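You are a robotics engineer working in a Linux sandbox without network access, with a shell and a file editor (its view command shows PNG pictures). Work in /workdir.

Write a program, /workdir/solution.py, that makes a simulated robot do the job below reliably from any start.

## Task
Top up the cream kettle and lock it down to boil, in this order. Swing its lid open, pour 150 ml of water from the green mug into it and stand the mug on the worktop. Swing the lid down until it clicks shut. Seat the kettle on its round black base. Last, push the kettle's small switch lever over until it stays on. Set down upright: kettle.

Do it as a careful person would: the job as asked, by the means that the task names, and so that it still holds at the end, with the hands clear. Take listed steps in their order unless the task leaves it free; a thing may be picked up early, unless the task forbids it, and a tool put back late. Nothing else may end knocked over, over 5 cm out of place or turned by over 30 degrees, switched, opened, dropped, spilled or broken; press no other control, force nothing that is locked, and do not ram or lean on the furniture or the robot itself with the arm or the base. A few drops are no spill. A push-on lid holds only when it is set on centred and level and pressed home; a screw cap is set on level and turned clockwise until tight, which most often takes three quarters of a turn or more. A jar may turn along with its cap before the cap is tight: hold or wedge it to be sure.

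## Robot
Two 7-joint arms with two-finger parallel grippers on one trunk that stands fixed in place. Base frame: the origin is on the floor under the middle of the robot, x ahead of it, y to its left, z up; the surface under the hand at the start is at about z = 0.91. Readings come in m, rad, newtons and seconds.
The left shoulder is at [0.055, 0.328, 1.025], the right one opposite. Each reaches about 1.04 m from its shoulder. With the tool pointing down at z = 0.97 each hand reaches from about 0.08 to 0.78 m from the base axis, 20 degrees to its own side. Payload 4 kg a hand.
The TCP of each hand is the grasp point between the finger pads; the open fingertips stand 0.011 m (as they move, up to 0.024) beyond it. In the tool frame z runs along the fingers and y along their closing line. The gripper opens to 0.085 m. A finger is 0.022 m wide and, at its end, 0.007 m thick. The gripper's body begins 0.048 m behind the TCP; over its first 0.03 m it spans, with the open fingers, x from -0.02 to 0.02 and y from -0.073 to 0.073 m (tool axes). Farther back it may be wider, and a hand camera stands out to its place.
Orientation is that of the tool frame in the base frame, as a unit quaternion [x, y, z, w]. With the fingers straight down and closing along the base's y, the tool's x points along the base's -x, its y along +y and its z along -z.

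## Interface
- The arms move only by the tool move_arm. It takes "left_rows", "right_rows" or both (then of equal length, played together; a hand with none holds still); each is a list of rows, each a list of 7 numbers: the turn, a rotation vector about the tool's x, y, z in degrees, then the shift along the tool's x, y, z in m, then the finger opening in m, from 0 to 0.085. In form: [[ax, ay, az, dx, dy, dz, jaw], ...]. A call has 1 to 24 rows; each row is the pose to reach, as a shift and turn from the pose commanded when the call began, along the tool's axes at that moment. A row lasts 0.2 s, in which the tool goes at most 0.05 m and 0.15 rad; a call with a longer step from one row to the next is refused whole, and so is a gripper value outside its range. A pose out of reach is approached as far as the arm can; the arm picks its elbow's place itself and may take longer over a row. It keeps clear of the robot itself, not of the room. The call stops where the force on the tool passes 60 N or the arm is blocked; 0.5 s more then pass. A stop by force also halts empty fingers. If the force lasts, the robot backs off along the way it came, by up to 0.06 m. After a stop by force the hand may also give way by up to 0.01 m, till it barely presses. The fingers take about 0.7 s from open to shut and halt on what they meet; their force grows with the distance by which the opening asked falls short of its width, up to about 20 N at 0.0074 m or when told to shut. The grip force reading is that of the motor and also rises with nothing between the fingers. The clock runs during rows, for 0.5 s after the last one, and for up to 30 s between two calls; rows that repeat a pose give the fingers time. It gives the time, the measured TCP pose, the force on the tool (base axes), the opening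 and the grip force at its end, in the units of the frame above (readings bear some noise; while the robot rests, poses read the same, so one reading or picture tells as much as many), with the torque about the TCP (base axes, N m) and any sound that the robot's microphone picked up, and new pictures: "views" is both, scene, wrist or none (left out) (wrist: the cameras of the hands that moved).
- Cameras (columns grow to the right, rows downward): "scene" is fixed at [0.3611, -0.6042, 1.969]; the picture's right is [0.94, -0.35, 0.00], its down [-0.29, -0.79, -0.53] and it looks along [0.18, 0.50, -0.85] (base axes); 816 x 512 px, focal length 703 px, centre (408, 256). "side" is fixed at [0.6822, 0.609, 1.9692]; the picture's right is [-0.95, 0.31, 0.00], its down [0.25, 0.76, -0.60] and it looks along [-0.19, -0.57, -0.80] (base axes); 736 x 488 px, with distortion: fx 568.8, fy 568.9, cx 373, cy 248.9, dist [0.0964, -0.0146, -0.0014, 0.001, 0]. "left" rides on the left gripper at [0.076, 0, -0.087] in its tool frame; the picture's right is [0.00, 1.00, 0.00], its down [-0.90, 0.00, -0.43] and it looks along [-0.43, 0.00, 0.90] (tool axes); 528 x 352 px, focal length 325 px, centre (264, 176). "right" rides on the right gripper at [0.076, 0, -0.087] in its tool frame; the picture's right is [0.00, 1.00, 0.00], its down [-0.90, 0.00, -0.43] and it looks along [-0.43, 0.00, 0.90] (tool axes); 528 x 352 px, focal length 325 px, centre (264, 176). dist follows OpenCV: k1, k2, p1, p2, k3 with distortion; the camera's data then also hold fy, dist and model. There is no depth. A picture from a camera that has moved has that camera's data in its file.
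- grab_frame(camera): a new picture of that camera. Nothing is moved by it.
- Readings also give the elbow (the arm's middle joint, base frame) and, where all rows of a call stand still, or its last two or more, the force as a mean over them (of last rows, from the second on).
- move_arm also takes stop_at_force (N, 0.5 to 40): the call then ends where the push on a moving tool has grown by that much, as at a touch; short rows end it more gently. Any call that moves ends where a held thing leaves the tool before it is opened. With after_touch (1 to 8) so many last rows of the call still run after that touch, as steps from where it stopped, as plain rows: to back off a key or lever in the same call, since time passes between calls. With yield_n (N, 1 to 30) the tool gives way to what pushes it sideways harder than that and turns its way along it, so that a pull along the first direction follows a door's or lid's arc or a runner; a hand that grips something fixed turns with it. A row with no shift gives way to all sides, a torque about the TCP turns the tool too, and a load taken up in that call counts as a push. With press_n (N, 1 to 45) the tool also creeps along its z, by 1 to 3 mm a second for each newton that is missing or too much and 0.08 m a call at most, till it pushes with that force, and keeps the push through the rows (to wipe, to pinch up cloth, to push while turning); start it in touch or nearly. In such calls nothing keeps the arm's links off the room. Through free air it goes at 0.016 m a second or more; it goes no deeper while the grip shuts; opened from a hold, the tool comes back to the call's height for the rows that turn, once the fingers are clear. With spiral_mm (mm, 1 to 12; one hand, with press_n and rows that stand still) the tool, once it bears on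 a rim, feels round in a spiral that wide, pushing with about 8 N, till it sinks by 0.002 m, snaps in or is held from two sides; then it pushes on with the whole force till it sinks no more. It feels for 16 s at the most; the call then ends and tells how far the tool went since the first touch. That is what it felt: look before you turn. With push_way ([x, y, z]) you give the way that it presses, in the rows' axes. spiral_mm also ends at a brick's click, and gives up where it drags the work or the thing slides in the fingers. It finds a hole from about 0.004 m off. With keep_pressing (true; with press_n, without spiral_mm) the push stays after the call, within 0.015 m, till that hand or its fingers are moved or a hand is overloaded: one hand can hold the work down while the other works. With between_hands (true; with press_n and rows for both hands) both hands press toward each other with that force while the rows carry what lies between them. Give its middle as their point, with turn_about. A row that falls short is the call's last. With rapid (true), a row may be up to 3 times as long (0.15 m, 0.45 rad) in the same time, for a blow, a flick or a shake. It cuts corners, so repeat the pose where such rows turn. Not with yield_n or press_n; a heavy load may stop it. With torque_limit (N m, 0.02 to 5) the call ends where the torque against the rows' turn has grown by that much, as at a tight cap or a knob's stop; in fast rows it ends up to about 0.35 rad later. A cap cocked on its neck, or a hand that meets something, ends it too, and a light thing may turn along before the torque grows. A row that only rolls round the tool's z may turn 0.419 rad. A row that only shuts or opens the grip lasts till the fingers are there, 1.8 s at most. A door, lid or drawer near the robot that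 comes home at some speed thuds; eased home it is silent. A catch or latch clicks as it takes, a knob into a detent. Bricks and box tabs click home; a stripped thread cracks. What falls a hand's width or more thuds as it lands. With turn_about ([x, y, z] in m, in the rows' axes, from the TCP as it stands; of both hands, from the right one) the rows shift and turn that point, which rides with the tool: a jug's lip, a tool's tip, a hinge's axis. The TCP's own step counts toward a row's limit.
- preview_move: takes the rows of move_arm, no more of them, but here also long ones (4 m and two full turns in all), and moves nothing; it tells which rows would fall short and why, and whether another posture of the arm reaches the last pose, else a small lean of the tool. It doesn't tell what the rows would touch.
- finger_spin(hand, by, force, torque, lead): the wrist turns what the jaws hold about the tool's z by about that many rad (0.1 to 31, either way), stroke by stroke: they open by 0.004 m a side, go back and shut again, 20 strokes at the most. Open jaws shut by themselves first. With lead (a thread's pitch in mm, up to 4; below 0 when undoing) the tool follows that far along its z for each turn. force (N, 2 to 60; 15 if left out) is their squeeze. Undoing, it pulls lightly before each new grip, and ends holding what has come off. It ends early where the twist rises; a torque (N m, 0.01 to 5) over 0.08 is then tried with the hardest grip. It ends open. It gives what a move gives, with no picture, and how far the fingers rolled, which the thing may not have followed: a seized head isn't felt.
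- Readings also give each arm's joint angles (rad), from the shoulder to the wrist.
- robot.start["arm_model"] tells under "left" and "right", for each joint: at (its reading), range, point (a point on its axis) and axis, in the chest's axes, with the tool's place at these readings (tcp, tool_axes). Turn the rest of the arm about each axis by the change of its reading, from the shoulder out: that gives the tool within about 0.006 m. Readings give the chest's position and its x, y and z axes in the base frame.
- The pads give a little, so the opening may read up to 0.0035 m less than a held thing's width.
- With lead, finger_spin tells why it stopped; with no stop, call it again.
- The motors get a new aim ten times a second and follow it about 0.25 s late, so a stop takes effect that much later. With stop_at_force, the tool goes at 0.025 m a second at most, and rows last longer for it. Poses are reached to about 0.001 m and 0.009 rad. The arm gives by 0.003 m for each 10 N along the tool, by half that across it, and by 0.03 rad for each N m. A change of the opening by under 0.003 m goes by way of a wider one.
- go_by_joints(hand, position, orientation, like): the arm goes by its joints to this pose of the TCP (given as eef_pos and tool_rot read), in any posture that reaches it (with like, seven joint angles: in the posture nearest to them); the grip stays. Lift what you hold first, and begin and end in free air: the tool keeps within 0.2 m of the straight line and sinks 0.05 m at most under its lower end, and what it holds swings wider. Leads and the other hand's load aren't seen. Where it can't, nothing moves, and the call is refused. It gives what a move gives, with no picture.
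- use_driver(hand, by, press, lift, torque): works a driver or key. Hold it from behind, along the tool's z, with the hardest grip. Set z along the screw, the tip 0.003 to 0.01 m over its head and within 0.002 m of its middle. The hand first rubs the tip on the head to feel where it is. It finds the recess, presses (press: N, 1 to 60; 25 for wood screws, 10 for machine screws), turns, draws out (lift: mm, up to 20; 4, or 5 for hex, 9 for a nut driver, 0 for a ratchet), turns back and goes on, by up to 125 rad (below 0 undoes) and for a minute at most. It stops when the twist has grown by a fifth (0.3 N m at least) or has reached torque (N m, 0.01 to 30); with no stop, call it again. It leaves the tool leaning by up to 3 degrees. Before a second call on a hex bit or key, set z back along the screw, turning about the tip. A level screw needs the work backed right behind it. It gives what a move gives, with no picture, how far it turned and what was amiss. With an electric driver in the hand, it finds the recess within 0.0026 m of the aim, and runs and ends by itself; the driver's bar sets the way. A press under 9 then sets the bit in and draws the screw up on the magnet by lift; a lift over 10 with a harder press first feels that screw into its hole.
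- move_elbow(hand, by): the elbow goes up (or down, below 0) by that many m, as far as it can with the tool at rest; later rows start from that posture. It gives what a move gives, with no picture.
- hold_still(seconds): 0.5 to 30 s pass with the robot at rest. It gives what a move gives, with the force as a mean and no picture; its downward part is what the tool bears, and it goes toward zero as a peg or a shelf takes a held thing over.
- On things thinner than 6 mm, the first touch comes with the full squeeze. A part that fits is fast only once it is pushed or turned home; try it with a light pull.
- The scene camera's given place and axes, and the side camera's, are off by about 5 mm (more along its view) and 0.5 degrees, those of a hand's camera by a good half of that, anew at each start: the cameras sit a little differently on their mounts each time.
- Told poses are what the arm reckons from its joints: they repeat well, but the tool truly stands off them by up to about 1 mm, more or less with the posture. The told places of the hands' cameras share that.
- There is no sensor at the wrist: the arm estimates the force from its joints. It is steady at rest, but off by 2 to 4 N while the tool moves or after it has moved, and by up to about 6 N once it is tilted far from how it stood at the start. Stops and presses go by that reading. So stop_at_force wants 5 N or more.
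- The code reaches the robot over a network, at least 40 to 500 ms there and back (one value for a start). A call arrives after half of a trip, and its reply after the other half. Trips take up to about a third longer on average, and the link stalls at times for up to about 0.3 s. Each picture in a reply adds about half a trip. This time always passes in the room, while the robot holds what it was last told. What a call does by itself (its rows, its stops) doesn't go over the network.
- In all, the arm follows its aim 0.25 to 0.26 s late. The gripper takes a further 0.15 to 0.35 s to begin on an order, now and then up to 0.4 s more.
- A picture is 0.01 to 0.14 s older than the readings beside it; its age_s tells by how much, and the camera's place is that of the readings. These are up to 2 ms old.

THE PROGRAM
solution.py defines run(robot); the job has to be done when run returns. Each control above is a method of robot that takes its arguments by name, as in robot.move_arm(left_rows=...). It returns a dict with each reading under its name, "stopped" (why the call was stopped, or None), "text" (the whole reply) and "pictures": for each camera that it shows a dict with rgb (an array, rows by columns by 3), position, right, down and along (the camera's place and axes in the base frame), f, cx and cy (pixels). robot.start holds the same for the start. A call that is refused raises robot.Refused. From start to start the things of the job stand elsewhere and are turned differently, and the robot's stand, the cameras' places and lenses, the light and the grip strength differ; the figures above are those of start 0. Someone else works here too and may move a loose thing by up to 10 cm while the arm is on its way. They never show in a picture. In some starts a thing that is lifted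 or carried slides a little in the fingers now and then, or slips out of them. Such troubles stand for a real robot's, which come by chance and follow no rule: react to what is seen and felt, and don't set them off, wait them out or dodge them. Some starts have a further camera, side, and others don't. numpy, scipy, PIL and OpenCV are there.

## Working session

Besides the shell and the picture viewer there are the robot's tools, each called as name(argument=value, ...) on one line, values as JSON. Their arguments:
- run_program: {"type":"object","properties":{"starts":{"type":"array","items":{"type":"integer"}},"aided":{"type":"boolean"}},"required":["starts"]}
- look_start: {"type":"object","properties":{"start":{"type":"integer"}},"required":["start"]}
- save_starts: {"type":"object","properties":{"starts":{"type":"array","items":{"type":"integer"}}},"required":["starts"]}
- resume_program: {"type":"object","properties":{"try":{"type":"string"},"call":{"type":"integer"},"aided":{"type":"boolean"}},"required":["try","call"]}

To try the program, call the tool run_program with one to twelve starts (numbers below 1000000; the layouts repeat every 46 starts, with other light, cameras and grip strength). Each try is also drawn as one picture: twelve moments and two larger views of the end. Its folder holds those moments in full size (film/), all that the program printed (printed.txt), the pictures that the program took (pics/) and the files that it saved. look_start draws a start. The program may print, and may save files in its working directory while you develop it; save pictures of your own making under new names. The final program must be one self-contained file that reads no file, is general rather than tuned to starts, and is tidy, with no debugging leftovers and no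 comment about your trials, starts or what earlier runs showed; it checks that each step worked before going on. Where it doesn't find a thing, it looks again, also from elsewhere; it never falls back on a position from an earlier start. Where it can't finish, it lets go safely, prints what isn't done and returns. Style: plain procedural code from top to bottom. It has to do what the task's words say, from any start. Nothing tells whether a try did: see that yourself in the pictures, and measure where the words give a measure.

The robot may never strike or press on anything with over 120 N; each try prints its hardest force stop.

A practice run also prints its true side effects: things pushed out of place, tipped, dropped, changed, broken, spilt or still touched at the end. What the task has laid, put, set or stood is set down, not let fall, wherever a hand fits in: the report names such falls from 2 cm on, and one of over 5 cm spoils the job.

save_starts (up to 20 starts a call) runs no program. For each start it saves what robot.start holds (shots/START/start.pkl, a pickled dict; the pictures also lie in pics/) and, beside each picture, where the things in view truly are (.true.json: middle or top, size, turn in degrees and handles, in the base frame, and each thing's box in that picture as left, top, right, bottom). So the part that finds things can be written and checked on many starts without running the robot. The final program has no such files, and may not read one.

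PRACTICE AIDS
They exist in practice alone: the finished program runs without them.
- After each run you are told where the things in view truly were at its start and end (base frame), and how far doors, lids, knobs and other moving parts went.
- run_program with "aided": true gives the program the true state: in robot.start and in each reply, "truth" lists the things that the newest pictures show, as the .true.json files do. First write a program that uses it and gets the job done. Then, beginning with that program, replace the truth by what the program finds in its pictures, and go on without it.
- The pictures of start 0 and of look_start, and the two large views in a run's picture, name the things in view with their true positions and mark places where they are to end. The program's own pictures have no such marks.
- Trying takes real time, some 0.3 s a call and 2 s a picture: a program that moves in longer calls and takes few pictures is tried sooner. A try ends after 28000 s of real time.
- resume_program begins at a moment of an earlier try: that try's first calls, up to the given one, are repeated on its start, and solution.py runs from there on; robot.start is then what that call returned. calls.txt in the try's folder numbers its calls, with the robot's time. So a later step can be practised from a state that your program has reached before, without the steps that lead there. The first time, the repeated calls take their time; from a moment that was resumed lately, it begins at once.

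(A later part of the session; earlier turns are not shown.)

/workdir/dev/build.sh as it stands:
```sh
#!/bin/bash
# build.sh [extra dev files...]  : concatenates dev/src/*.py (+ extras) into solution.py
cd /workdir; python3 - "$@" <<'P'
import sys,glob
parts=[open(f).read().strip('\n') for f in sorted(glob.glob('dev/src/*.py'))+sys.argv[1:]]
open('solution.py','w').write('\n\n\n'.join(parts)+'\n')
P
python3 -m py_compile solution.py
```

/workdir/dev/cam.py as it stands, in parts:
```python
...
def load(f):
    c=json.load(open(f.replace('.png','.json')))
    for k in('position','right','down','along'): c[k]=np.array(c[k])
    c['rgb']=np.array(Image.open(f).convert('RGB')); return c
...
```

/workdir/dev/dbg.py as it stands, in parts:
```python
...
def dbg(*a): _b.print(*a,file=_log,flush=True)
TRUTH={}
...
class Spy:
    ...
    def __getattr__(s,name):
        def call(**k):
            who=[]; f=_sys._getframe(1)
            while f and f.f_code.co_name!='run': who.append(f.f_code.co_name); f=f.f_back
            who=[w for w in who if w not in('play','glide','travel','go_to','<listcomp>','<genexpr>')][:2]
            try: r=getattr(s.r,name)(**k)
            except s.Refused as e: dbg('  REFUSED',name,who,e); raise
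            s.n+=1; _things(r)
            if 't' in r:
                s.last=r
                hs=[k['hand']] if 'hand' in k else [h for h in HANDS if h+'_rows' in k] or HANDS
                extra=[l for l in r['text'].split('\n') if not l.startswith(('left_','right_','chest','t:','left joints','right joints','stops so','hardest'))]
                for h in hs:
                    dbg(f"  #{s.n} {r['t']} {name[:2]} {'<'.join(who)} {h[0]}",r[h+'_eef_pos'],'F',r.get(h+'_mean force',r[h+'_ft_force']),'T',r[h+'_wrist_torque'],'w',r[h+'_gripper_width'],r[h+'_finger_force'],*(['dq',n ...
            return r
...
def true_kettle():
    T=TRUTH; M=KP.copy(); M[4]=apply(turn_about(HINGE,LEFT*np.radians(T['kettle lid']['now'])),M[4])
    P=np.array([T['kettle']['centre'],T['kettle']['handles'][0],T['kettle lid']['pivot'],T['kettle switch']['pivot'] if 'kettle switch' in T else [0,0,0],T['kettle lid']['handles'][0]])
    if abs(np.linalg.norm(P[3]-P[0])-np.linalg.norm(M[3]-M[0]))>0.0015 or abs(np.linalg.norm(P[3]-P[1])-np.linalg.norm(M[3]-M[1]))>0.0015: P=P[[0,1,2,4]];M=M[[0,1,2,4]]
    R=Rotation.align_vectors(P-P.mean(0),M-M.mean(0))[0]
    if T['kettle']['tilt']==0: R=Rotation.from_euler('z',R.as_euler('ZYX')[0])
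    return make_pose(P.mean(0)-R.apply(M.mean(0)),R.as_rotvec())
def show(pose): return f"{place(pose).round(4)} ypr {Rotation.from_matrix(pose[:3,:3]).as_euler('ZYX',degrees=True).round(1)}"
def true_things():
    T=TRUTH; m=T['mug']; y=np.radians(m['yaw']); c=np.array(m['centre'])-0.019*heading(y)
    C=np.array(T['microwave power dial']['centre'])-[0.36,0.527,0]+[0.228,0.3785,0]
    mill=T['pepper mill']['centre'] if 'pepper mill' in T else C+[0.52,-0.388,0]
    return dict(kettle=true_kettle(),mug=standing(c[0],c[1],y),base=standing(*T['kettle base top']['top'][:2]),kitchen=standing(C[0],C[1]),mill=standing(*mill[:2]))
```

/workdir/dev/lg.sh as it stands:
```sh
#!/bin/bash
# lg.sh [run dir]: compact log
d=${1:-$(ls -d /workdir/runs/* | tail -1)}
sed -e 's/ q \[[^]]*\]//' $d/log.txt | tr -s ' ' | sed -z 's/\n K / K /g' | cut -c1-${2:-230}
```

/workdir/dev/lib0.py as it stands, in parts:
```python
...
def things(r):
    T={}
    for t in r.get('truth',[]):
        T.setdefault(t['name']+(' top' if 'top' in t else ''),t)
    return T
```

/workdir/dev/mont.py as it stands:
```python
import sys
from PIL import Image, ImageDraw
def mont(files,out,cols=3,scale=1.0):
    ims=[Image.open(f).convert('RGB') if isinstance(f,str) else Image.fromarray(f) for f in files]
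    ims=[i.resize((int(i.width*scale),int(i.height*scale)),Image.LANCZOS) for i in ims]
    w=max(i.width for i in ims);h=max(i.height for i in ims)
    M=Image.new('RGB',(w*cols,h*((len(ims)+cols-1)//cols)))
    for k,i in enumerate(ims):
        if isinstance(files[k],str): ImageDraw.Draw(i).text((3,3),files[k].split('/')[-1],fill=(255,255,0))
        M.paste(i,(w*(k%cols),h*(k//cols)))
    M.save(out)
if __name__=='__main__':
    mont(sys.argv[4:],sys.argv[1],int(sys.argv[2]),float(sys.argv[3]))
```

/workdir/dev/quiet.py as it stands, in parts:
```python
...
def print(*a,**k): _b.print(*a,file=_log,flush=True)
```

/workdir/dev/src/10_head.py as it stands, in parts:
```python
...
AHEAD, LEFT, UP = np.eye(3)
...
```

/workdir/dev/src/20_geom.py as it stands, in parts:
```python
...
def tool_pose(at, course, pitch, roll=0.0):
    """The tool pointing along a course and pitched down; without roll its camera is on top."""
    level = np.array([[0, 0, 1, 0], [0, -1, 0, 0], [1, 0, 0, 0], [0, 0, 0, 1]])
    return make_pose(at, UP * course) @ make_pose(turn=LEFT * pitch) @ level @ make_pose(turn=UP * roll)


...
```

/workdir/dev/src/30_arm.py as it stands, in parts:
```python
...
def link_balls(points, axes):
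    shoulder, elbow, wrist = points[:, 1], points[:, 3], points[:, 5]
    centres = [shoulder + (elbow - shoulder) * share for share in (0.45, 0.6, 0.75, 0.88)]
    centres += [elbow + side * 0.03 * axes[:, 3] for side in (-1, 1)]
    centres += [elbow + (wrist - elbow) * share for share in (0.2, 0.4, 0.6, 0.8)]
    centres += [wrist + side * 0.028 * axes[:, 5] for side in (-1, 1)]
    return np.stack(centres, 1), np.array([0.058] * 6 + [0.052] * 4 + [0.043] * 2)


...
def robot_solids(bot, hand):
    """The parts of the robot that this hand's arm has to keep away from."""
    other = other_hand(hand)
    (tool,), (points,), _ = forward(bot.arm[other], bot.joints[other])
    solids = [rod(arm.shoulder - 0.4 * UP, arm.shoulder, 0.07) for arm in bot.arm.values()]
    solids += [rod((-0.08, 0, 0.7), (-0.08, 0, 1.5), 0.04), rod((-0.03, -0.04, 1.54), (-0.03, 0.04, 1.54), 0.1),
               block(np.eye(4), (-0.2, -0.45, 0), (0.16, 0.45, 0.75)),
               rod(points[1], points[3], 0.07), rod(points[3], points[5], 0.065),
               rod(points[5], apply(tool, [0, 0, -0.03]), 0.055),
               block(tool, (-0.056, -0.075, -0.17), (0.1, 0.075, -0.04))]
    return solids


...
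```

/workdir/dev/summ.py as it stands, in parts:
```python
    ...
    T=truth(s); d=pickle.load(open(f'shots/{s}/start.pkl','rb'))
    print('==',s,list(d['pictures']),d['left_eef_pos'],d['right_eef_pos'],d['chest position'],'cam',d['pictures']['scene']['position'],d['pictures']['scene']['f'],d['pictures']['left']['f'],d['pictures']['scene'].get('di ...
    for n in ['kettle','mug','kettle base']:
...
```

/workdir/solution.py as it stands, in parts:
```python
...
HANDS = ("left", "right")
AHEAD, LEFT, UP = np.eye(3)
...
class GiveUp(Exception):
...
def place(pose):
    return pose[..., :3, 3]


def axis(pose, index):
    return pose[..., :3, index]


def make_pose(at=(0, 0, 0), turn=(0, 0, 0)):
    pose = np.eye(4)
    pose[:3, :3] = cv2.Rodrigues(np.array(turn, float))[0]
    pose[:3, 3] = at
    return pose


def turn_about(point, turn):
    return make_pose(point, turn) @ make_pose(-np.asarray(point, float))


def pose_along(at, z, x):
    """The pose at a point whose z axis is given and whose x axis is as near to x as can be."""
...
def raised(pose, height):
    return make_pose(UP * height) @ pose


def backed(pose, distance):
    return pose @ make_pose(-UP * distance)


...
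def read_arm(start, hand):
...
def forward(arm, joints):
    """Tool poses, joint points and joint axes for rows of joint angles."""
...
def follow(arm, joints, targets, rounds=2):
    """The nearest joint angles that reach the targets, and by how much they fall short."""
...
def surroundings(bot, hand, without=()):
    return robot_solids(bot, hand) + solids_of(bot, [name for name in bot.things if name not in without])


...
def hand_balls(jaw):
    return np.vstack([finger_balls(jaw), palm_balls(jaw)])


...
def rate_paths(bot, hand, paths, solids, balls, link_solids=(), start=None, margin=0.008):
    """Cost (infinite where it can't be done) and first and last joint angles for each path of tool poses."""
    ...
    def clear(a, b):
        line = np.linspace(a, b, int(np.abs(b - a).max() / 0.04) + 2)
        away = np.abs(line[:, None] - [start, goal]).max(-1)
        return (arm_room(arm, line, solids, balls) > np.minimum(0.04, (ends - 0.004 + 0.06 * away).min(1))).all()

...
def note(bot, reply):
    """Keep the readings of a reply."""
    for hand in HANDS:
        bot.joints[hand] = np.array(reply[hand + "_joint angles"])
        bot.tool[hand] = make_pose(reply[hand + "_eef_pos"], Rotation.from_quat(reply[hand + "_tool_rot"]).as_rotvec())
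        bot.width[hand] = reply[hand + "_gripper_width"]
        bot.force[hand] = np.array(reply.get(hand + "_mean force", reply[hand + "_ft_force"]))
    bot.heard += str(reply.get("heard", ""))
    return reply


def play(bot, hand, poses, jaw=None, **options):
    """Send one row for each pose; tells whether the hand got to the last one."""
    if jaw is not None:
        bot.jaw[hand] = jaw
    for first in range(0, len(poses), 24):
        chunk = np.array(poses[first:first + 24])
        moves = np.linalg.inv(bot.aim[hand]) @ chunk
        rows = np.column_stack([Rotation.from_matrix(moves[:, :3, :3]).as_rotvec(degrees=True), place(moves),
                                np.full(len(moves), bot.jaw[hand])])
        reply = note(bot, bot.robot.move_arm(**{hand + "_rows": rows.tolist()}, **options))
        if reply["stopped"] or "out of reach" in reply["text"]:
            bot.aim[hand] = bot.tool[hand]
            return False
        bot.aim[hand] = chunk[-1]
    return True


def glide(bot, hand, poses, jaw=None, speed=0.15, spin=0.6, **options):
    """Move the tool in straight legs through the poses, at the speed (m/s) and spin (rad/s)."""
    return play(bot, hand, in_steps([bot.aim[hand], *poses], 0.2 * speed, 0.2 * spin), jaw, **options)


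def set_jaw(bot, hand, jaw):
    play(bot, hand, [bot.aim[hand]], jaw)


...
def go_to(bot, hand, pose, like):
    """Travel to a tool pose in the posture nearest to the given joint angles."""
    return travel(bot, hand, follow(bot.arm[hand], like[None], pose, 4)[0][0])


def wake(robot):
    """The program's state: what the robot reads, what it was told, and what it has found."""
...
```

View /workdir/view/a.png

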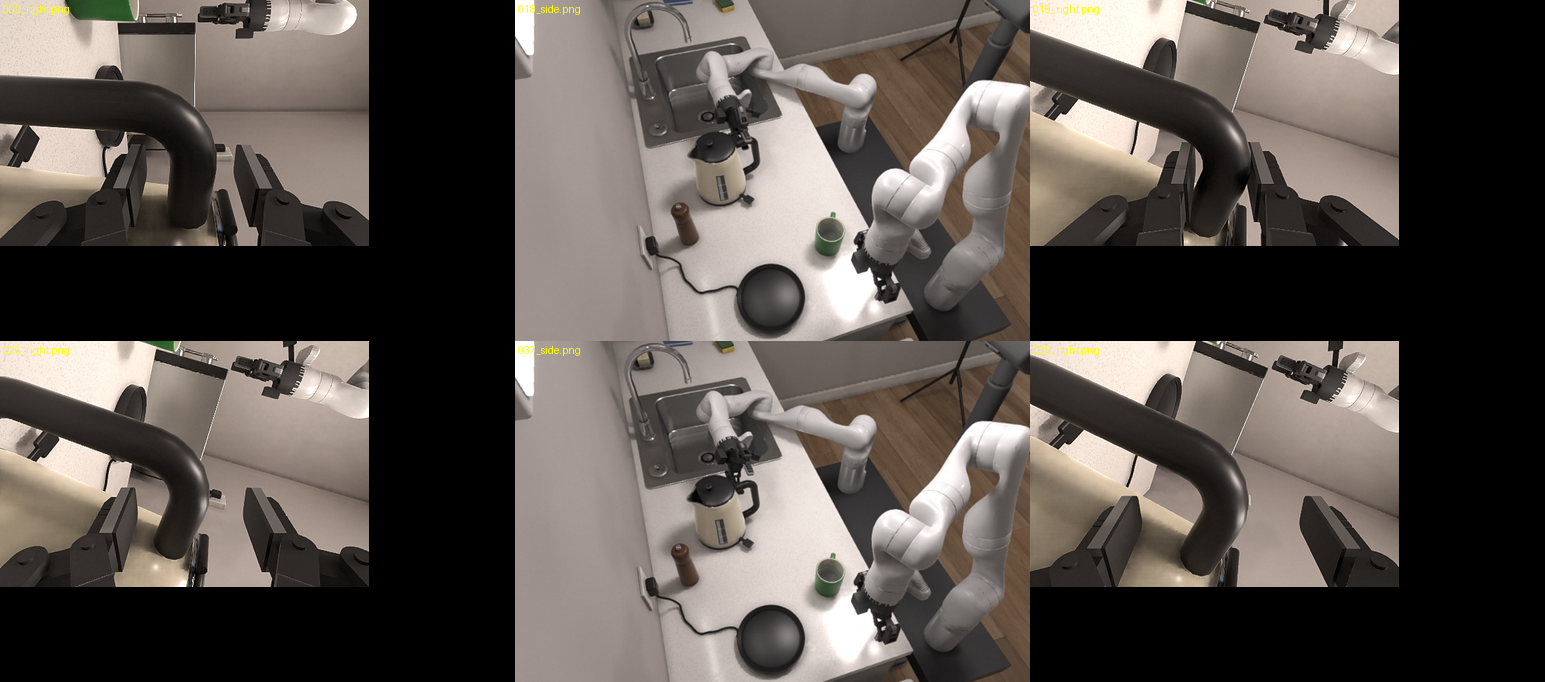

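```bash
cd /workdir; grep -E '#(1|2|3) ' runs/007_start0/log.txt | sed -e 's/ F .* q / q /'; cat > dev/mock.py <<'E'
import sys,pickle,json,os,importlib.util,numpy as np
from scipy.spatial.transform import Rotation
sys.path.insert(0,'/workdir/dev')
def load_solution(path='/workdir/solution.py'):
    os.makedirs('/tmp/mock',exist_ok=True); os.chdir('/tmp/mock')
    sp=importlib.util.spec_from_file_location('sol',path); m=importlib.util.module_from_spec(sp); sp.loader.exec_module(m); return m
def start_of(s):
    d=pickle.load(open(f'/workdir/shots/{s}/start.pkl','rb')); d['truth']=[]
    for c in['left','right','side','scene']: d['truth']+=json.load(open(f'/workdir/shots/{s}/pics/000_{c}.true.json'))['things']
    return d
class Mock:
    class Refused(Exception): pass
    def __init__(s,S,start):
        s.S=S; s.start=start_of(start); s.arm={h:S.read_arm(s.start,h) for h in S.HANDS}
        s.q={h:np.array(s.start[h+'_joint angles']) for h in S.HANDS}; s.w={h:0.085 for h in S.HANDS}; s.t=0
    def reply(s,text=''):
        r=dict(stopped=None,text=text,t=round(s.t,1),pictures={})
        for h in s.S.HANDS:
            T=s.S.forward(s.arm[h],s.q[h])[0][0]
            r.update({h+'_eef_pos':T[:3,3].round(4).tolist(),h+'_tool_rot':Rotation.from_matrix(T[:3,:3]).as_quat().tolist(),h+'_joint angles':s.q[h].tolist(),h+'_gripper_width':s.w[h],h+'_ft_force':[0,0,0],h+'_wrist_torque':[0,0,0],h+'_finger_force':0})
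        return r
    def move_arm(s,**k):
        text=''
        for h in s.S.HANDS:
            if h+'_rows' in k:
                T0=s.S.forward(s.arm[h],s.q[h])[0][0]
                for row in k[h+'_rows']:
                    q,miss=s.S.follow(s.arm[h],s.q[h][None],T0@s.S.make_pose(row[3:6],np.radians(row[:3])),4); s.q[h]=q[0]; s.w[h]=row[6]; s.t+=0.2
                    if miss[0]>0.003 or (np.abs(q[0])>3.05).any(): text='out of reach'
        return s.reply(text)
    def go_by_joints(s,hand,like,**k): s.q[hand]=np.array(like); s.t+=3; return s.reply()
    def hold_still(s,**k): return s.reply()
    def grab_frame(s,camera): return dict(stopped=None,text='',pictures={camera:s.start['pictures'][camera]})
if __name__=='__main__':
    S=load_solution()
    for st in sys.argv[1:]:
        try: S.TRUTH.clear(); S.run(Mock(S,int(st))); print(st,'ok',end='; ')
        except AssertionError as e: print(st,'no',e,end='; ')
E
cat > dev/e3.py <<'E'
def k6(tag=''): dbg('      K',tag,show(true_kettle()))
def G_(*a,**k): assert glide(*a,**k),'glide'
def run(robot):
    bot=wake(Spy(robot)); bot.things=true_things(); robot=bot.robot
    K=bot.things['kettle']; k6()
    opts=[]
    for h in HANDS:
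        for side in(1,-1):
            G=K@pose_along([0.085,0,0.179],side*LEFT,AHEAD); P=turn_about(place(G),axis(K,1)*0.7)@G
            c,q,_=rate_paths(bot,h,[[backed(G,0.08),G,raised(P,0.03),raised(G,-0.07),raised(backed(G,0.08),-0.07)]],surroundings(bot,h,['kettle']),hand_balls(0.05))
            opts.append((c[0],h,side,q[0],G))
    c,h,side,q,G=min(opts,key=lambda o:o[0]); assert c<9,'plan'; print(round(c,1),h,end=' ')
    set_jaw(bot,h,0.05)
    assert go_to(bot,h,backed(G,0.08),q),'route'; k6()
    G_(bot,h,[G],views='wrist',speed=0.06); k6()
    set_jaw(bot,h,0); k6()
    for a,dz in[(10,0.004),(20,0.01),(20,0.03),(25,0.03),(30,0.03),(40,0.03)]:
        P=raised(turn_about(place(G),axis(K,1)*np.radians(a))@G,dz)
        G_(bot,h,[P],speed=0.025,spin=0.15); k6((a,dz))
    note(bot,robot.hold_still(seconds=5)); k6(); robot.grab_frame(camera='side'); robot.grab_frame(camera=h)
    G_(bot,h,[backed(P,0.05)],speed=0.05); k6(); G_(bot,h,[P],speed=0.05); k6()
    G_(bot,h,[raised(P,-0.02),G],speed=0.025,spin=0.25); k6()
    set_jaw(bot,h,0.05); G_(bot,h,[backed(G,0.08)]); k6()
    K=true_kettle(); G=K@pose_along([0.091,0,0.110],side*LEFT,AHEAD)
    G_(bot,h,[backed(G,0.08),G],0.06,views='wrist',speed=0.06); k6()
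    set_jaw(bot,h,0.085); k6()
    for a,dz in[(5,0.005),(10,0.01),(15,0.02),(15,0.04),(20,0.04)]:
        P=raised(turn_about(place(G),axis(K,1)*np.radians(a))@G,dz)
        G_(bot,h,[P],speed=0.025,spin=0.15); k6((a,dz))
    note(bot,robot.hold_still(seconds=5)); k6(); robot.grab_frame(camera='side'); robot.grab_frame(camera=h)
    G_(bot,h,[backed(P,0.05)],speed=0.05); k6(); G_(bot,h,[P],speed=0.05); k6()
E
dev/build.sh dev/dbg.py dev/e3.py; time python3 dev/mock.py $(seq 0 35)
```

```text
  #1 1.2 mo set_jaw r [0.3732, -0.335, 1.1292] q [1.41, -0.13, 1.3, 1.62, 0.12, 1.56, 3.02]
  #2 6.5 mo  r [0.5178, -0.165, 1.0891] q [2.24, -1.69, 1.25, 1.6, 0.29, 1.08, 2.77]
  #3 8.6 mo set_jaw r [0.5178, -0.1654, 1.0894] q [2.24, -1.68, 1.25, 1.6, 0.29, 1.08, 2.77]
2.4 right 0 no route; 1.9 left 1 no route; 1.1 right 2 no route; 3 no plan; 1.2 left 4 no route; 1.7 right 5 no route; 6 no plan; 7 no plan; 8 no plan; 2.0 right 9 ok; 2.2 right 10 no route; 11 no plan; 12 no plan; 13 no plan; 1.2 right 14 no route; 15 no plan; 16 no plan; 1.1 right 17 no route; 18 no plan; 2.3 left 19 no route; 1.1 right 20 ok; 1.0 right 21 no route; 1.2 right 22 ok; 1.8 left 23 no route; 24 no plan; 25 no plan; 1.2 left 26 no route; 1.6 right 27 ok; 28 no plan; 1.1 right 29 no route; 30 no plan; 1.2 right 31 no route; 32 no plan; 1.2 right 33 no route; 34 no plan; 1.3 left 35 no route; 
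real	0m15.418s
user	0m15.064s
sys	0m0.176s
```

```bash
cd /workdir; sed -i 's/for share in (0.45, 0.6, 0.75, 0.88)/for share in (0.55, 0.7, 0.85)/; s/\[0.058\] \* 6/[0.058] * 5/; s/rod(arm.shoulder - 0.4 \* UP, arm.shoulder, 0.07)/rod(arm.shoulder - 0.4 * UP, arm.shoulder - 0.01 * UP, 0.065)/' dev/src/30_arm.py; dev/build.sh dev/dbg.py dev/e3.py; time python3 dev/mock.py $(seq 0 35)
```

```text
2.4 right 0 no route; 1.9 left 1 ok; 1.1 right 2 ok; 3 no plan; 1.2 left 4 ok; 1.7 right 5 no route; 6 no plan; 7 no plan; 8 no plan; 2.0 right 9 ok; 2.2 right 10 ok; 11 no plan; 12 no plan; 13 no plan; 1.2 right 14 ok; 15 no plan; 16 no plan; 1.1 right 17 ok; 18 no plan; 2.3 left 19 ok; 1.1 right 20 ok; 1.0 right 21 ok; 1.2 right 22 ok; 1.8 left 23 ok; 24 no plan; 25 no plan; 1.2 left 26 ok; 1.6 right 27 ok; 28 no plan; 1.1 right 29 ok; 30 no plan; 1.2 right 31 ok; 32 no plan; 1.2 right 33 ok; 34 no plan; 1.3 left 35 ok; 
real	0m13.142s
user	0m13.051s
sys	0m0.102s
```

run_program(starts=[20], aided=true)

```text
start 20: the program ran to its end; ended at 63 s after 30 calls; force stops 0; side effects: kettle is still touched; picture: runs/008_start20/film.png
truly, at the start (base frame, m): kettle lid middle [0.698, -0.222, 1.109], turned to -0.0 degrees (shut 0.0, open 82.0); mug middle [0.363, 0.313, 0.957], turned 11.0 degrees; kettle middle [0.672, -0.21, 1.008], turned 156.0 degrees; left kitchen unit worktop top [0.588, 0.003, 0.91], turned -90.0 degrees; kettle base top [0.538, 0.054, 0.927], turned 68.0 degrees; kettle switch middle [0.69, -0.112, 0.932], turned to -0.0 degrees (shut 0.0, open 14.0); microwave power dial middle [0.41, 0.527, 1.044], turned to 180.0 degrees (shut 0.0, open 180.0); microwave timer dial middle [0.41, 0.527, 0.947], turned to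 0.0 degrees (shut 0.0, open 300.0); kettle base middle [0.538, 0.054, 0.921], turned -112.0 degrees; microwave door middle [0.438, 0.756, 0.991], turned to 0.0 degrees (shut 0.0, open 100.0)
truly, at the end (base frame, m): kettle lid middle [0.691, -0.216, 1.145], turned to -0.0 degrees (shut 0.0, open 82.0); mug middle [0.363, 0.313, 0.957], turned 11.0 degrees; kettle middle [0.679, -0.21, 1.041], turned 160.0 degrees; left kitchen unit worktop top [0.588, 0.003, 0.91], turned -90.0 degrees; kettle base top [0.538, 0.054, 0.927], turned 68.0 degrees; kettle switch middle [0.7, -0.114, 0.964], turned to 0.0 degrees (shut 0.0, open 14.0); microwave power dial middle [0.41, 0.527, 1.044], turned to 180.0 degrees (shut 0.0, open 180.0); pepper mill middle [0.798, -0.01, 1.0], turned 90.0 degrees; microwave timer dial middle [0.41, 0.527, 0.947], turned to 0.0 degrees (shut 0.0, open 300.0); kettle base cord middle [0.758, 0.033, 0.952]; kettle base middle [0.538, 0.054, 0.921], turned -112.0 degrees; kettle base plug middle [0.888, 0.08, 1.08], turned -90.0 degrees; plug middle [0.822, -0.48, 0.926], turned -90.0 degrees; microwave door middle [0.438, 0.756, 0.991], turned to 0.0 degrees (shut 0.0, open 100.0)
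truly, parts that move: kettle lid turns from 0 (shut) to 82 (open) degrees: -0 at the start, -0 to -0 on the way, -0 at the end; kettle switch turns from 0 (shut) to 14 (open) degrees: -0 at the start, -0 to -0 on the way, 0 at the end; microwave power dial turns from 0 (shut) to 180 (open) degrees: 180 at the start, 180 to 180 on the way, 180 at the end; microwave timer dial turns from 0 (shut) to 300 (open) degrees: 0 at the start, 0 to 0 on the way, 0 at the end; microwave door turns from 0 (shut) to 100 (open) degrees: 0 at the start, 0 to 0 on the way, 0 at the end; tap spout turns from 0 (shut) to 60 (open) degrees: 0 at the start, 0 to 0 on the way, 0 at the end
1.1 right
```

```bash
cd /workdir; dev/lg.sh | grep -v ' ho l'; d=$(ls -d runs/* | tail -1); python3 dev/mont.py view/a.png 3 0.7 $(ls $d/pics/*.png | grep -v /000)
```

```text
 K [ 0.7012 -0.2228 0.91 ] ypr [156. 0. 0.]
 #1 1.3 mo set_jaw r [0.3738, -0.336, 1.1294] F [-0.27, 0.09, 0.6] T [0.03, -0.05, -0.01] w 0.0505 0.1
 #2 5.2 go r [0.5916, -0.261, 1.0882] F [0.1, -2.6, 3.9] T [-0.53, 0.1, 0.17] w 0.0505 0.1 dq 0.03 K [ 0.7012 -0.2228 0.91 ] ypr [156. 0. 0.]
 #3 7.4 mo G_ r [0.6237, -0.1882, 1.0889] F [0.9, -2.3, 6.6] T [-0.82, 0.27, 0.13] w 0.0505 0.0 K [ 0.7012 -0.2228 0.91 ] ypr [156. 0. 0.]
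 #4 10.0 mo set_jaw r [0.6236, -0.1886, 1.0888] F [0.06, -1.38, 5.46] T [-0.54, 0.46, -0.09] w 0.0253 20.4 K [ 0.7012 -0.2228 0.91 ] ypr [156. 0. 0.]
 #5 12.0 mo G_ r [0.6237, -0.189, 1.0903] F [-2.7, -0.7, -5.9] T [-0.27, 0.84, -0.44] w 0.0285 20.5 K (10, 0.004) [ 0.7019 -0.2234 0.9107] ypr [156.4 -0.5 -0.2]
 #6 14.0 mo G_ r [0.6241, -0.1886, 1.0971] F [-2.5, -1.6, -6.0] T [-0.56, 0.94, -0.43] w 0.0328 20.6 K (20, 0.01) [ 0.6962 -0.2212 0.9147] ypr [156. -3.4 -0. ]
 #7 15.8 mo G_ r [0.6233, -0.1884, 1.1185] F [-0.3, -1.2, -7.2] T [-0.53, 0.97, -0.09] w 0.0348 20.9 K (20, 0.03) [ 0.6841 -0.215 0.9308] ypr [156.4 -7.9 -0.2]
 #8 17.1 mo G_ r [0.6233, -0.1882, 1.118] F [-0.4, 0.0, -7.2] T [-0.43, 1.14, -0.17] w 0.0352 20.8 K (25, 0.03) [ 0.6969 -0.2212 0.9361] ypr [156.6 -3.6 0.2]
 #9 18.7 mo G_ r [0.6243, -0.1886, 1.1172] F [0.2, -2.3, -9.8] T [-0.29, 1.02, 0.02] w 0.0372 20.9 K (30, 0.03) [ 0.6996 -0.2254 0.9366] ypr [160.4 -3.1 2.4]
 #10 21.4 mo G_ r [0.6231, -0.1879, 1.1196] F [-0.5, -0.7, -10.2] T [0.02, 1.25, -0.16] w 0.038 21.1 K (40, 0.03) [ 0.7216 -0.2364 0.9535] ypr [162.8 4.9 4.8]
 #11 27.1 ho r [0.6233, -0.1879, 1.1191] F [-0.64, -1.7, -9.77] T [-0.06, 1.32, -0.13] w 0.038 20.3 K [ 0.7211 -0.2361 0.9522] ypr [163.1 4.6 4.8]
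 #14 29.9 mo G_ r [0.6035, -0.2346, 1.1197] F [-0.6, -1.4, -6.1] T [-0.53, 1.5, -0.12] w 0.038 20.8 K [ 0.7019 -0.2834 0.9535] ypr [163.1 4.9 5. ]
 #15 31.9 mo G_ r [0.6236, -0.1892, 1.1188] F [-1.4, -4.5, -9.3] T [-0.23, 1.3, -0.09] w 0.038 20.6 K [ 0.7212 -0.2383 0.9524] ypr [162.7 4.7 5.1]
 #16 36.4 mo G_ r [0.6232, -0.1883, 1.091] F [0.4, -0.1, -0.3] T [-0.68, -0.29, 0.04] w 0.0272 20.7 K [ 0.7064 -0.2197 0.9112] ypr [160.2 -1.3 -0.1]
 #17 39.1 mo set_jaw r [0.6234, -0.1884, 1.0901] F [-0.49, -0.98, 4.82] T [-0.85, 0.23, 0.06] w 0.0508 0.0
 #18 40.5 mo G_ r [0.59, -0.2612, 1.0896] F [-1.1, -1.7, 5.5] T [-0.61, 0.28, -0.11] w 0.0508 0.0 K [ 0.7068 -0.22 0.91 ] ypr [160.6 0. 0. ]
 #19 43.9 mo G_ r [0.6204, -0.1896, 1.0195] F [-0.6, -1.0, 6.0] T [-0.89, 0.16, -0.08] w 0.0607 0.1 K [ 0.7068 -0.22 0.91 ] ypr [160.6 0. 0. ]
 #20 45.4 mo set_jaw r [0.6207, -0.1901, 1.0201] F [0.25, -0.79, 6.88] T [-0.95, 0.2, 0.08] w 0.0848 0.0 K [ 0.7068 -0.22 0.91 ] ypr [160.6 0. 0. ]
 #21 46.7 mo G_ r [0.6214, -0.1903, 1.0236] F [2.4, -1.4, 2.0] T [-0.63, 0.32, -0.05] w 0.0855 0.1 K (5, 0.005) [ 0.7052 -0.2193 0.91 ] ypr [160.7 0. 0. ]
 #22 48.1 mo G_ r [0.62, -0.1898, 1.0278] F [-2.0, -0.9, -4.7] T [-0.29, 0.45, -0.18] w 0.0853 0.0 K (10, 0.01) [ 0.7044 -0.2192 0.91 ] ypr [159.8 0. 0. ]
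 #23 49.5 mo G_ r [0.6209, -0.19, 1.037] F [-1.6, -2.6, -8.0] T [-0.38, 1.19, -0.22] w 0.084 0.1 K (15, 0.02) [ 0.7117 -0.2201 0.92 ] ypr [160.8 3.2 -0.2]
 #24 51.2 mo G_ r [0.6214, -0.1902, 1.0575] F [-1.0, -1.9, -10.8] T [-0.23, 1.12, -0.18] w 0.084 0.0 K (15, 0.04) [ 0.7117 -0.2203 0.9406] ypr [161. 2.9 -0.1]
 #25 52.6 mo G_ r [0.6212, -0.1897, 1.0568] F [-1.0, -3.0, -9.6] T [-0.24, 1.16, -0.12] w 0.084 0.0 K (20, 0.04) [ 0.7207 -0.2239 0.9483] ypr [160.6 7.9 0.2]
 #26 58.3 ho r [0.6212, -0.1897, 1.0568] F [-1.57, -3.1, -9.88] T [-0.24, 1.12, -0.19] w 0.084 0.0 K [ 0.7205 -0.2239 0.9482] ypr [160.4 7.8 0.1]
 #29 60.9 mo G_ r [0.6039, -0.2368, 1.0571] F [0.5, -0.6, -9.1] T [-0.25, 1.12, 0.08] w 0.084 0.2 K [ 0.7043 -0.27 0.9491] ypr [160.6 8.2 -0.3]
 #30 62.7 mo G_ r [0.6213, -0.1893, 1.0565] F [-2.3, -1.8, -8.5] T [-0.35, 1.27, -0.19] w 0.084 0.1 K [ 0.721 -0.2236 0.9482] ypr [159.5 8. -0.7]
```

View /workdir/view/a.png

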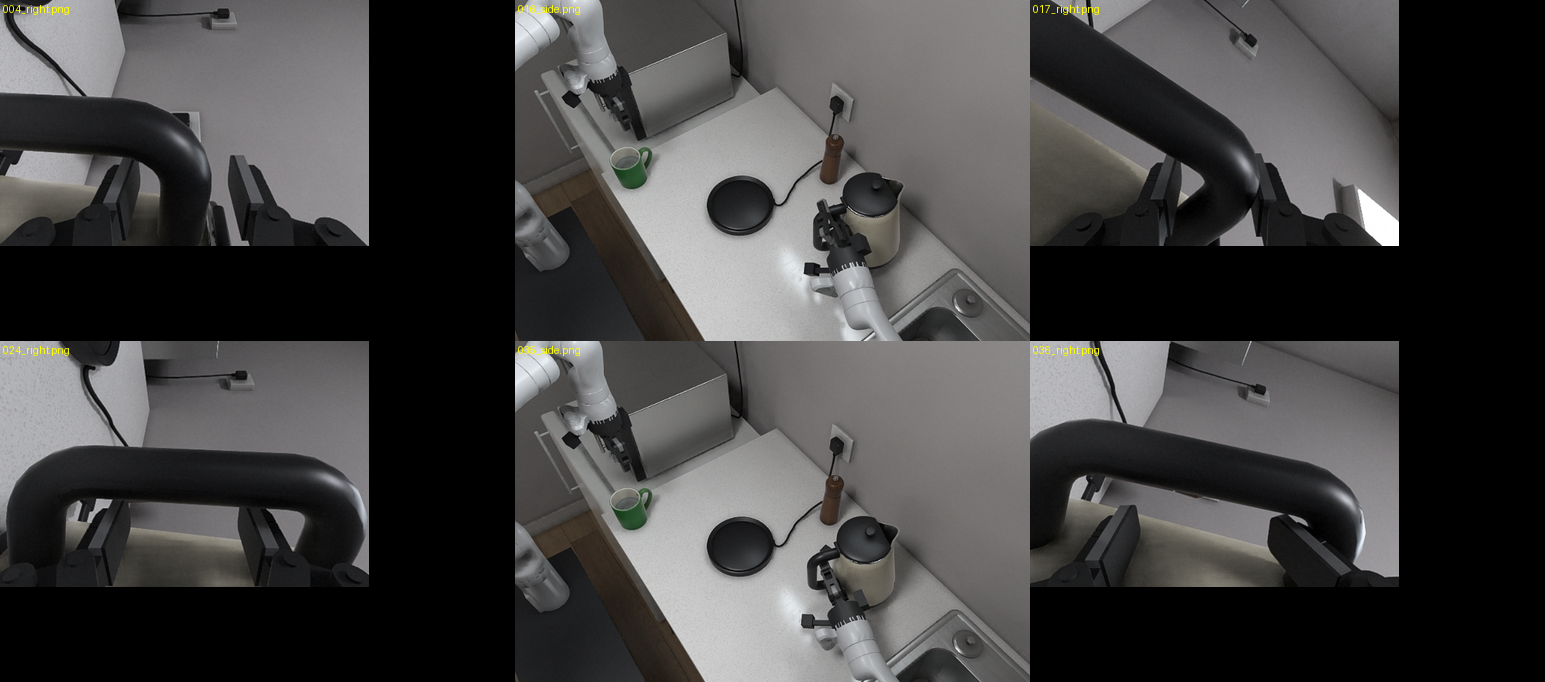

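```bash
cd /workdir; cat > dev/e4.py <<'E'
def k6(tag=''): dbg('      K',tag,show(true_kettle()))
def G_(*a,**k): assert glide(*a,**k),'glide'
def run(robot):
    bot=wake(Spy(robot)); bot.things=true_things(); robot=bot.robot
    K=bot.things['kettle']; k6()
    K2=K@make_pose(turn=UP*np.radians(90))
    seq=[K@make_pose(turn=UP*np.radians(a)) for a in(0,15,30,45,60,75,90)]+[K2@make_pose(v) for v in([0.05,0,0],[0,0,0],[0,0.05,0],[0,0,0])]
    opts=[]
    for h in HANDS:
      for pitch in(70,80,90):
        for roll in(0,np.pi):
            G=tool_pose([0.092,0,0.181],np.pi,np.radians(pitch),roll)
            c,q,_=rate_paths(bot,h,[[backed(K@G,0.06)]+[k@G for k in seq]],surroundings(bot,h,['kettle']),hand_balls(0.05))
            opts.append((c[0],h,q[0],G))
    c,h,q,G=min(opts,key=lambda o:o[0]); assert c<9,'plan'; print(round(c,1),h,end=' ')
    set_jaw(bot,h,0.05)
    assert go_to(bot,h,backed(K@G,0.06),q),'route'; k6()
    G_(bot,h,[K@G],speed=0.06); set_jaw(bot,h,0); k6()
    for lift in(0,0.005):
      for part in([seq[1:4],seq[4:7]]+[[k] for k in seq[7:]]+[seq[6::-1]]):
        G_(bot,h,[raised(k@G,lift) for k in part],speed=0.04,spin=0.35); dbg('      K',show(np.linalg.inv(part[-1])@true_kettle()))
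    G_(bot,h,[K@G]); set_jaw(bot,h,0.05); G_(bot,h,[backed(K@G,0.06)]); k6()
E
dev/build.sh dev/dbg.py dev/e4.py; python3 dev/mock.py 15 8 11 6 23
```

```text
15 no plan; 0.8 right 8 ok; 0.8 right 11 ok; 0.8 right 6 ok; 1.2 right 23 ok; 
```

run_program(starts=[8], aided=true)

```text
start 8: the program ran to its end; ended at 64 s after 25 calls; force stops 0; side effects: none; picture: runs/009_start8/film.png
truly, at the start (base frame, m): kettle lid middle [0.506, -0.327, 1.109], turned to -0.0 degrees (shut 0.0, open 82.0); mug middle [0.377, 0.051, 0.957], turned -153.0 degrees; kettle middle [0.507, -0.299, 1.008], turned 91.0 degrees; left kitchen unit worktop top [0.538, -0.047, 0.91], turned -90.0 degrees; kettle base top [0.739, 0.225, 0.927], turned 158.0 degrees; kettle switch middle [0.603, -0.273, 0.932], turned to -0.0 degrees (shut 0.0, open 14.0); microwave power dial middle [0.36, 0.477, 1.044], turned to 180.0 degrees (shut 0.0, open 180.0); microwave timer dial middle [0.36, 0.477, 0.947], turned to 0.0 degrees (shut 0.0, open 300.0); microwave door middle [0.388, 0.706, 0.991], turned to 0.0 degrees (shut 0.0, open 100.0); kettle base middle [0.739, 0.225, 0.921], turned -22.0 degrees
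truly, at the end (base frame, m): kettle lid middle [0.508, -0.327, 1.109], turned to -0.0 degrees (shut 0.0, open 82.0); mug middle [0.377, 0.051, 0.957], turned -153.0 degrees; kettle middle [0.508, -0.299, 1.008], turned 91.0 degrees; left kitchen unit worktop top [0.538, -0.047, 0.91], turned -90.0 degrees; kettle base top [0.739, 0.225, 0.927], turned 158.0 degrees; kettle switch middle [0.604, -0.273, 0.932], turned to 0.0 degrees (shut 0.0, open 14.0); microwave power dial middle [0.36, 0.477, 1.044], turned to 180.0 degrees (shut 0.0, open 180.0); microwave timer dial middle [0.36, 0.477, 0.947], turned to 0.0 degrees (shut 0.0, open 300.0); pepper mill middle [0.748, -0.06, 1.0], turned 90.0 degrees; microwave door middle [0.388, 0.706, 0.991], turned to 0.0 degrees (shut 0.0, open 100.0); kettle base plug middle [0.838, 0.03, 1.08], turned -90.0 degrees; kettle base middle [0.739, 0.225, 0.921], turned -22.0 degrees
truly, parts that move: kettle lid turns from 0 (shut) to 82 (open) degrees: -0 at the start, -0 to -0 on the way, -0 at the end; kettle switch turns from 0 (shut) to 14 (open) degrees: -0 at the start, -0 to -0 on the way, 0 at the end; microwave power dial turns from 0 (shut) to 180 (open) degrees: 180 at the start, 180 to 180 on the way, 180 at the end; microwave timer dial turns from 0 (shut) to 300 (open) degrees: 0 at the start, 0 to 0 on the way, 0 at the end; microwave door turns from 0 (shut) to 100 (open) degrees: 0 at the start, 0 to 0 on the way, 0 at the end; tap spout turns from 0 (shut) to 60 (open) degrees: 0 at the start, 0 to 0 on the way, 0 at the end
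0.8 right
```

```bash
cd /workdir; dev/lg.sh | grep -v ' ho l'
```

```text
 K [ 0.5071 -0.3303 0.91 ] ypr [91. 0. 0.]
 #1 1.3 mo set_jaw r [0.3734, -0.3353, 1.1289] F [0.22, 0.03, 0.04] T [-0.01, 0.03, -0.02] w 0.0503 0.0
 #2 4.8 go r [0.3841, -0.5784, 1.2499] F [-1.2, -1.1, 0.2] T [0.15, 0.02, 0.19] w 0.0503 0.2 dq 0.06
 #3 7.7 go r [0.3403, -0.2466, 1.2759] F [0.0, 0.7, 0.3] T [0.05, -0.03, 0.11] w 0.0503 0.1 dq 0.04
 #4 11.6 go r [0.5057, -0.238, 1.1511] F [-0.8, -1.7, -0.1] T [0.26, -0.09, 0.1] w 0.0503 0.0 dq 0.01 K [ 0.5071 -0.3303 0.91 ] ypr [91. 0. 0.]
 #5 13.7 mo G_ r [0.5055, -0.238, 1.0905] F [-1.1, -0.1, 1.9] T [0.14, -0.09, 0.12] w 0.0503 0.1
 #6 15.2 mo set_jaw r [0.5051, -0.2379, 1.0909] F [-0.59, 0.99, 1.63] T [-0.03, -0.19, 0.01] w 0.0236 27.0 K [ 0.5071 -0.3303 0.91 ] ypr [91. 0. 0.]
 #7 18.4 mo G_ r [0.4411, -0.266, 1.0906] F [1.1, -0.2, -0.1] T [0.16, -0.01, -0.01] w 0.0236 26.7 K [-0.0004 -0.0007 0. ] ypr [-0.2 0. 0. ]
 #8 22.3 mo G_ r [0.415, -0.3319, 1.0903] F [-0.5, -1.6, 0.5] T [0.15, 0.46, 0.08] w 0.0236 26.9 K [-0.0007 0.0007 0. ] ypr [-0.1 0. 0. ]
 #9 24.4 mo G_ r [0.365, -0.3322, 1.0906] F [0.3, 1.0, -1.3] T [0.15, -0.23, 0.08] w 0.0236 26.6 K [-0.0003 -0.0003 0. ] ypr [0.1 0. 0. ]
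 #10 26.6 mo G_ r [0.4155, -0.3319, 1.0904] F [-1.3, -1.6, 1.1] T [0.18, 0.01, -0.1] w 0.0236 26.9 K [-0.0012 -0.0002 0. ] ypr [0.3 0. 0. ]
 #11 28.7 mo G_ r [0.4158, -0.3793, 1.0909] F [-1.5, 6.1, 0.4] T [0.13, 0.03, 0.39] w 0.0236 26.7 K [-0.0003 -0.0044 0.0006] ypr [0.9 0. 0. ]
 #12 30.9 mo G_ r [0.4153, -0.3321, 1.0907] F [0.4, -1.9, -1.4] T [0.24, -0.15, -0.26] w 0.0236 26.7 K [-0.0011 0.0006 0. ] ypr [0. 0. 0.]
 #13 36.4 mo G_ r [0.4995, -0.2388, 1.0909] F [-0.4, 1.0, 0.7] T [-0.25, -0.04, -0.09] w 0.0236 26.5
 #14 37.3 mo G_ r [0.5056, -0.2378, 1.0911] F [-1.3, 0.4, 1.1] T [-0.17, -0.36, -0.05] w 0.0236 27.3 K [ 0. -0.0016 0. ] ypr [0.8 0. 0. ]
 #15 40.5 mo G_ r [0.4413, -0.2654, 1.098] F [-1.4, 0.2, -5.7] T [0.06, -0.05, -0.04] w 0.0236 27.0 K [0.0072 0.0015 0.0031] ypr [-0.6 -2.3 0.7]
 #16 43.8 mo G_ r [0.4148, -0.3324, 1.0973] F [-0.9, -1.1, -6.2] T [0.05, -0.11, -0.19] w 0.0236 25.9 K [0.0064 0.0025 0.0028] ypr [-0.5 -2.2 0.4]
 #17 46.7 mo G_ r [0.365, -0.3327, 1.0971] F [-0.4, -0.6, -7.4] T [0.48, 0.01, 0.03] w 0.0236 26.9 K [0.0058 0.0006 0.0028] ypr [ 0.1 -2.1 0.2]
 #18 48.9 mo G_ r [0.4143, -0.3316, 1.0959] F [-1.7, 0.0, -4.1] T [-0.02, -0.09, -0.01] w 0.0236 26.7 K [0.0051 0.0007 0.0024] ypr [-0. -1.6 0.2]
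 #19 51.0 mo G_ r [0.4158, -0.3804, 1.0965] F [0.0, 4.1, -5.4] T [0.3, 0.18, 0.25] w 0.0236 27.1 K [ 0.0043 -0.0051 0.0024] ypr [ 0.9 -1.5 -0.9]
 #20 53.1 mo G_ r [0.4147, -0.3316, 1.0957] F [0.1, -1.5, -4.9] T [-0.04, -0.17, -0.15] w 0.0236 26.5 K [0.0042 0.0004 0.0023] ypr [ 0.4 -1.4 0.3]
 #21 58.7 mo G_ r [0.4997, -0.239, 1.096] F [1.4, 0.5, -6.7] T [-0.09, 0.01, 0.26] w 0.0236 26.8
 #22 59.7 mo G_ r [0.5055, -0.2386, 1.0953] F [0.6, -1.1, -7.4] T [-0.19, -0.04, 0.24] w 0.0236 26.5 K [ 0.0036 -0.0027 0.0017] ypr [ 0.9 -1.2 -0.3]
 #23 60.6 mo G_ r [0.5059, -0.2368, 1.0927] F [0.2, 2.1, -3.2] T [-0.2, -0.01, 0.18] w 0.0236 27.1
 #24 62.1 mo set_jaw r [0.505, -0.2386, 1.0911] F [0.01, 0.29, -0.54] T [0.07, -0.01, 0.04] w 0.0503 0.0
 #25 63.5 mo G_ r [0.5047, -0.2381, 1.1517] F [0.4, 0.6, -0.8] T [-0.05, 0.09, -0.08] w 0.0503 0.1 K [ 0.5085 -0.3303 0.91 ] ypr [91.2 0. 0. ]
```

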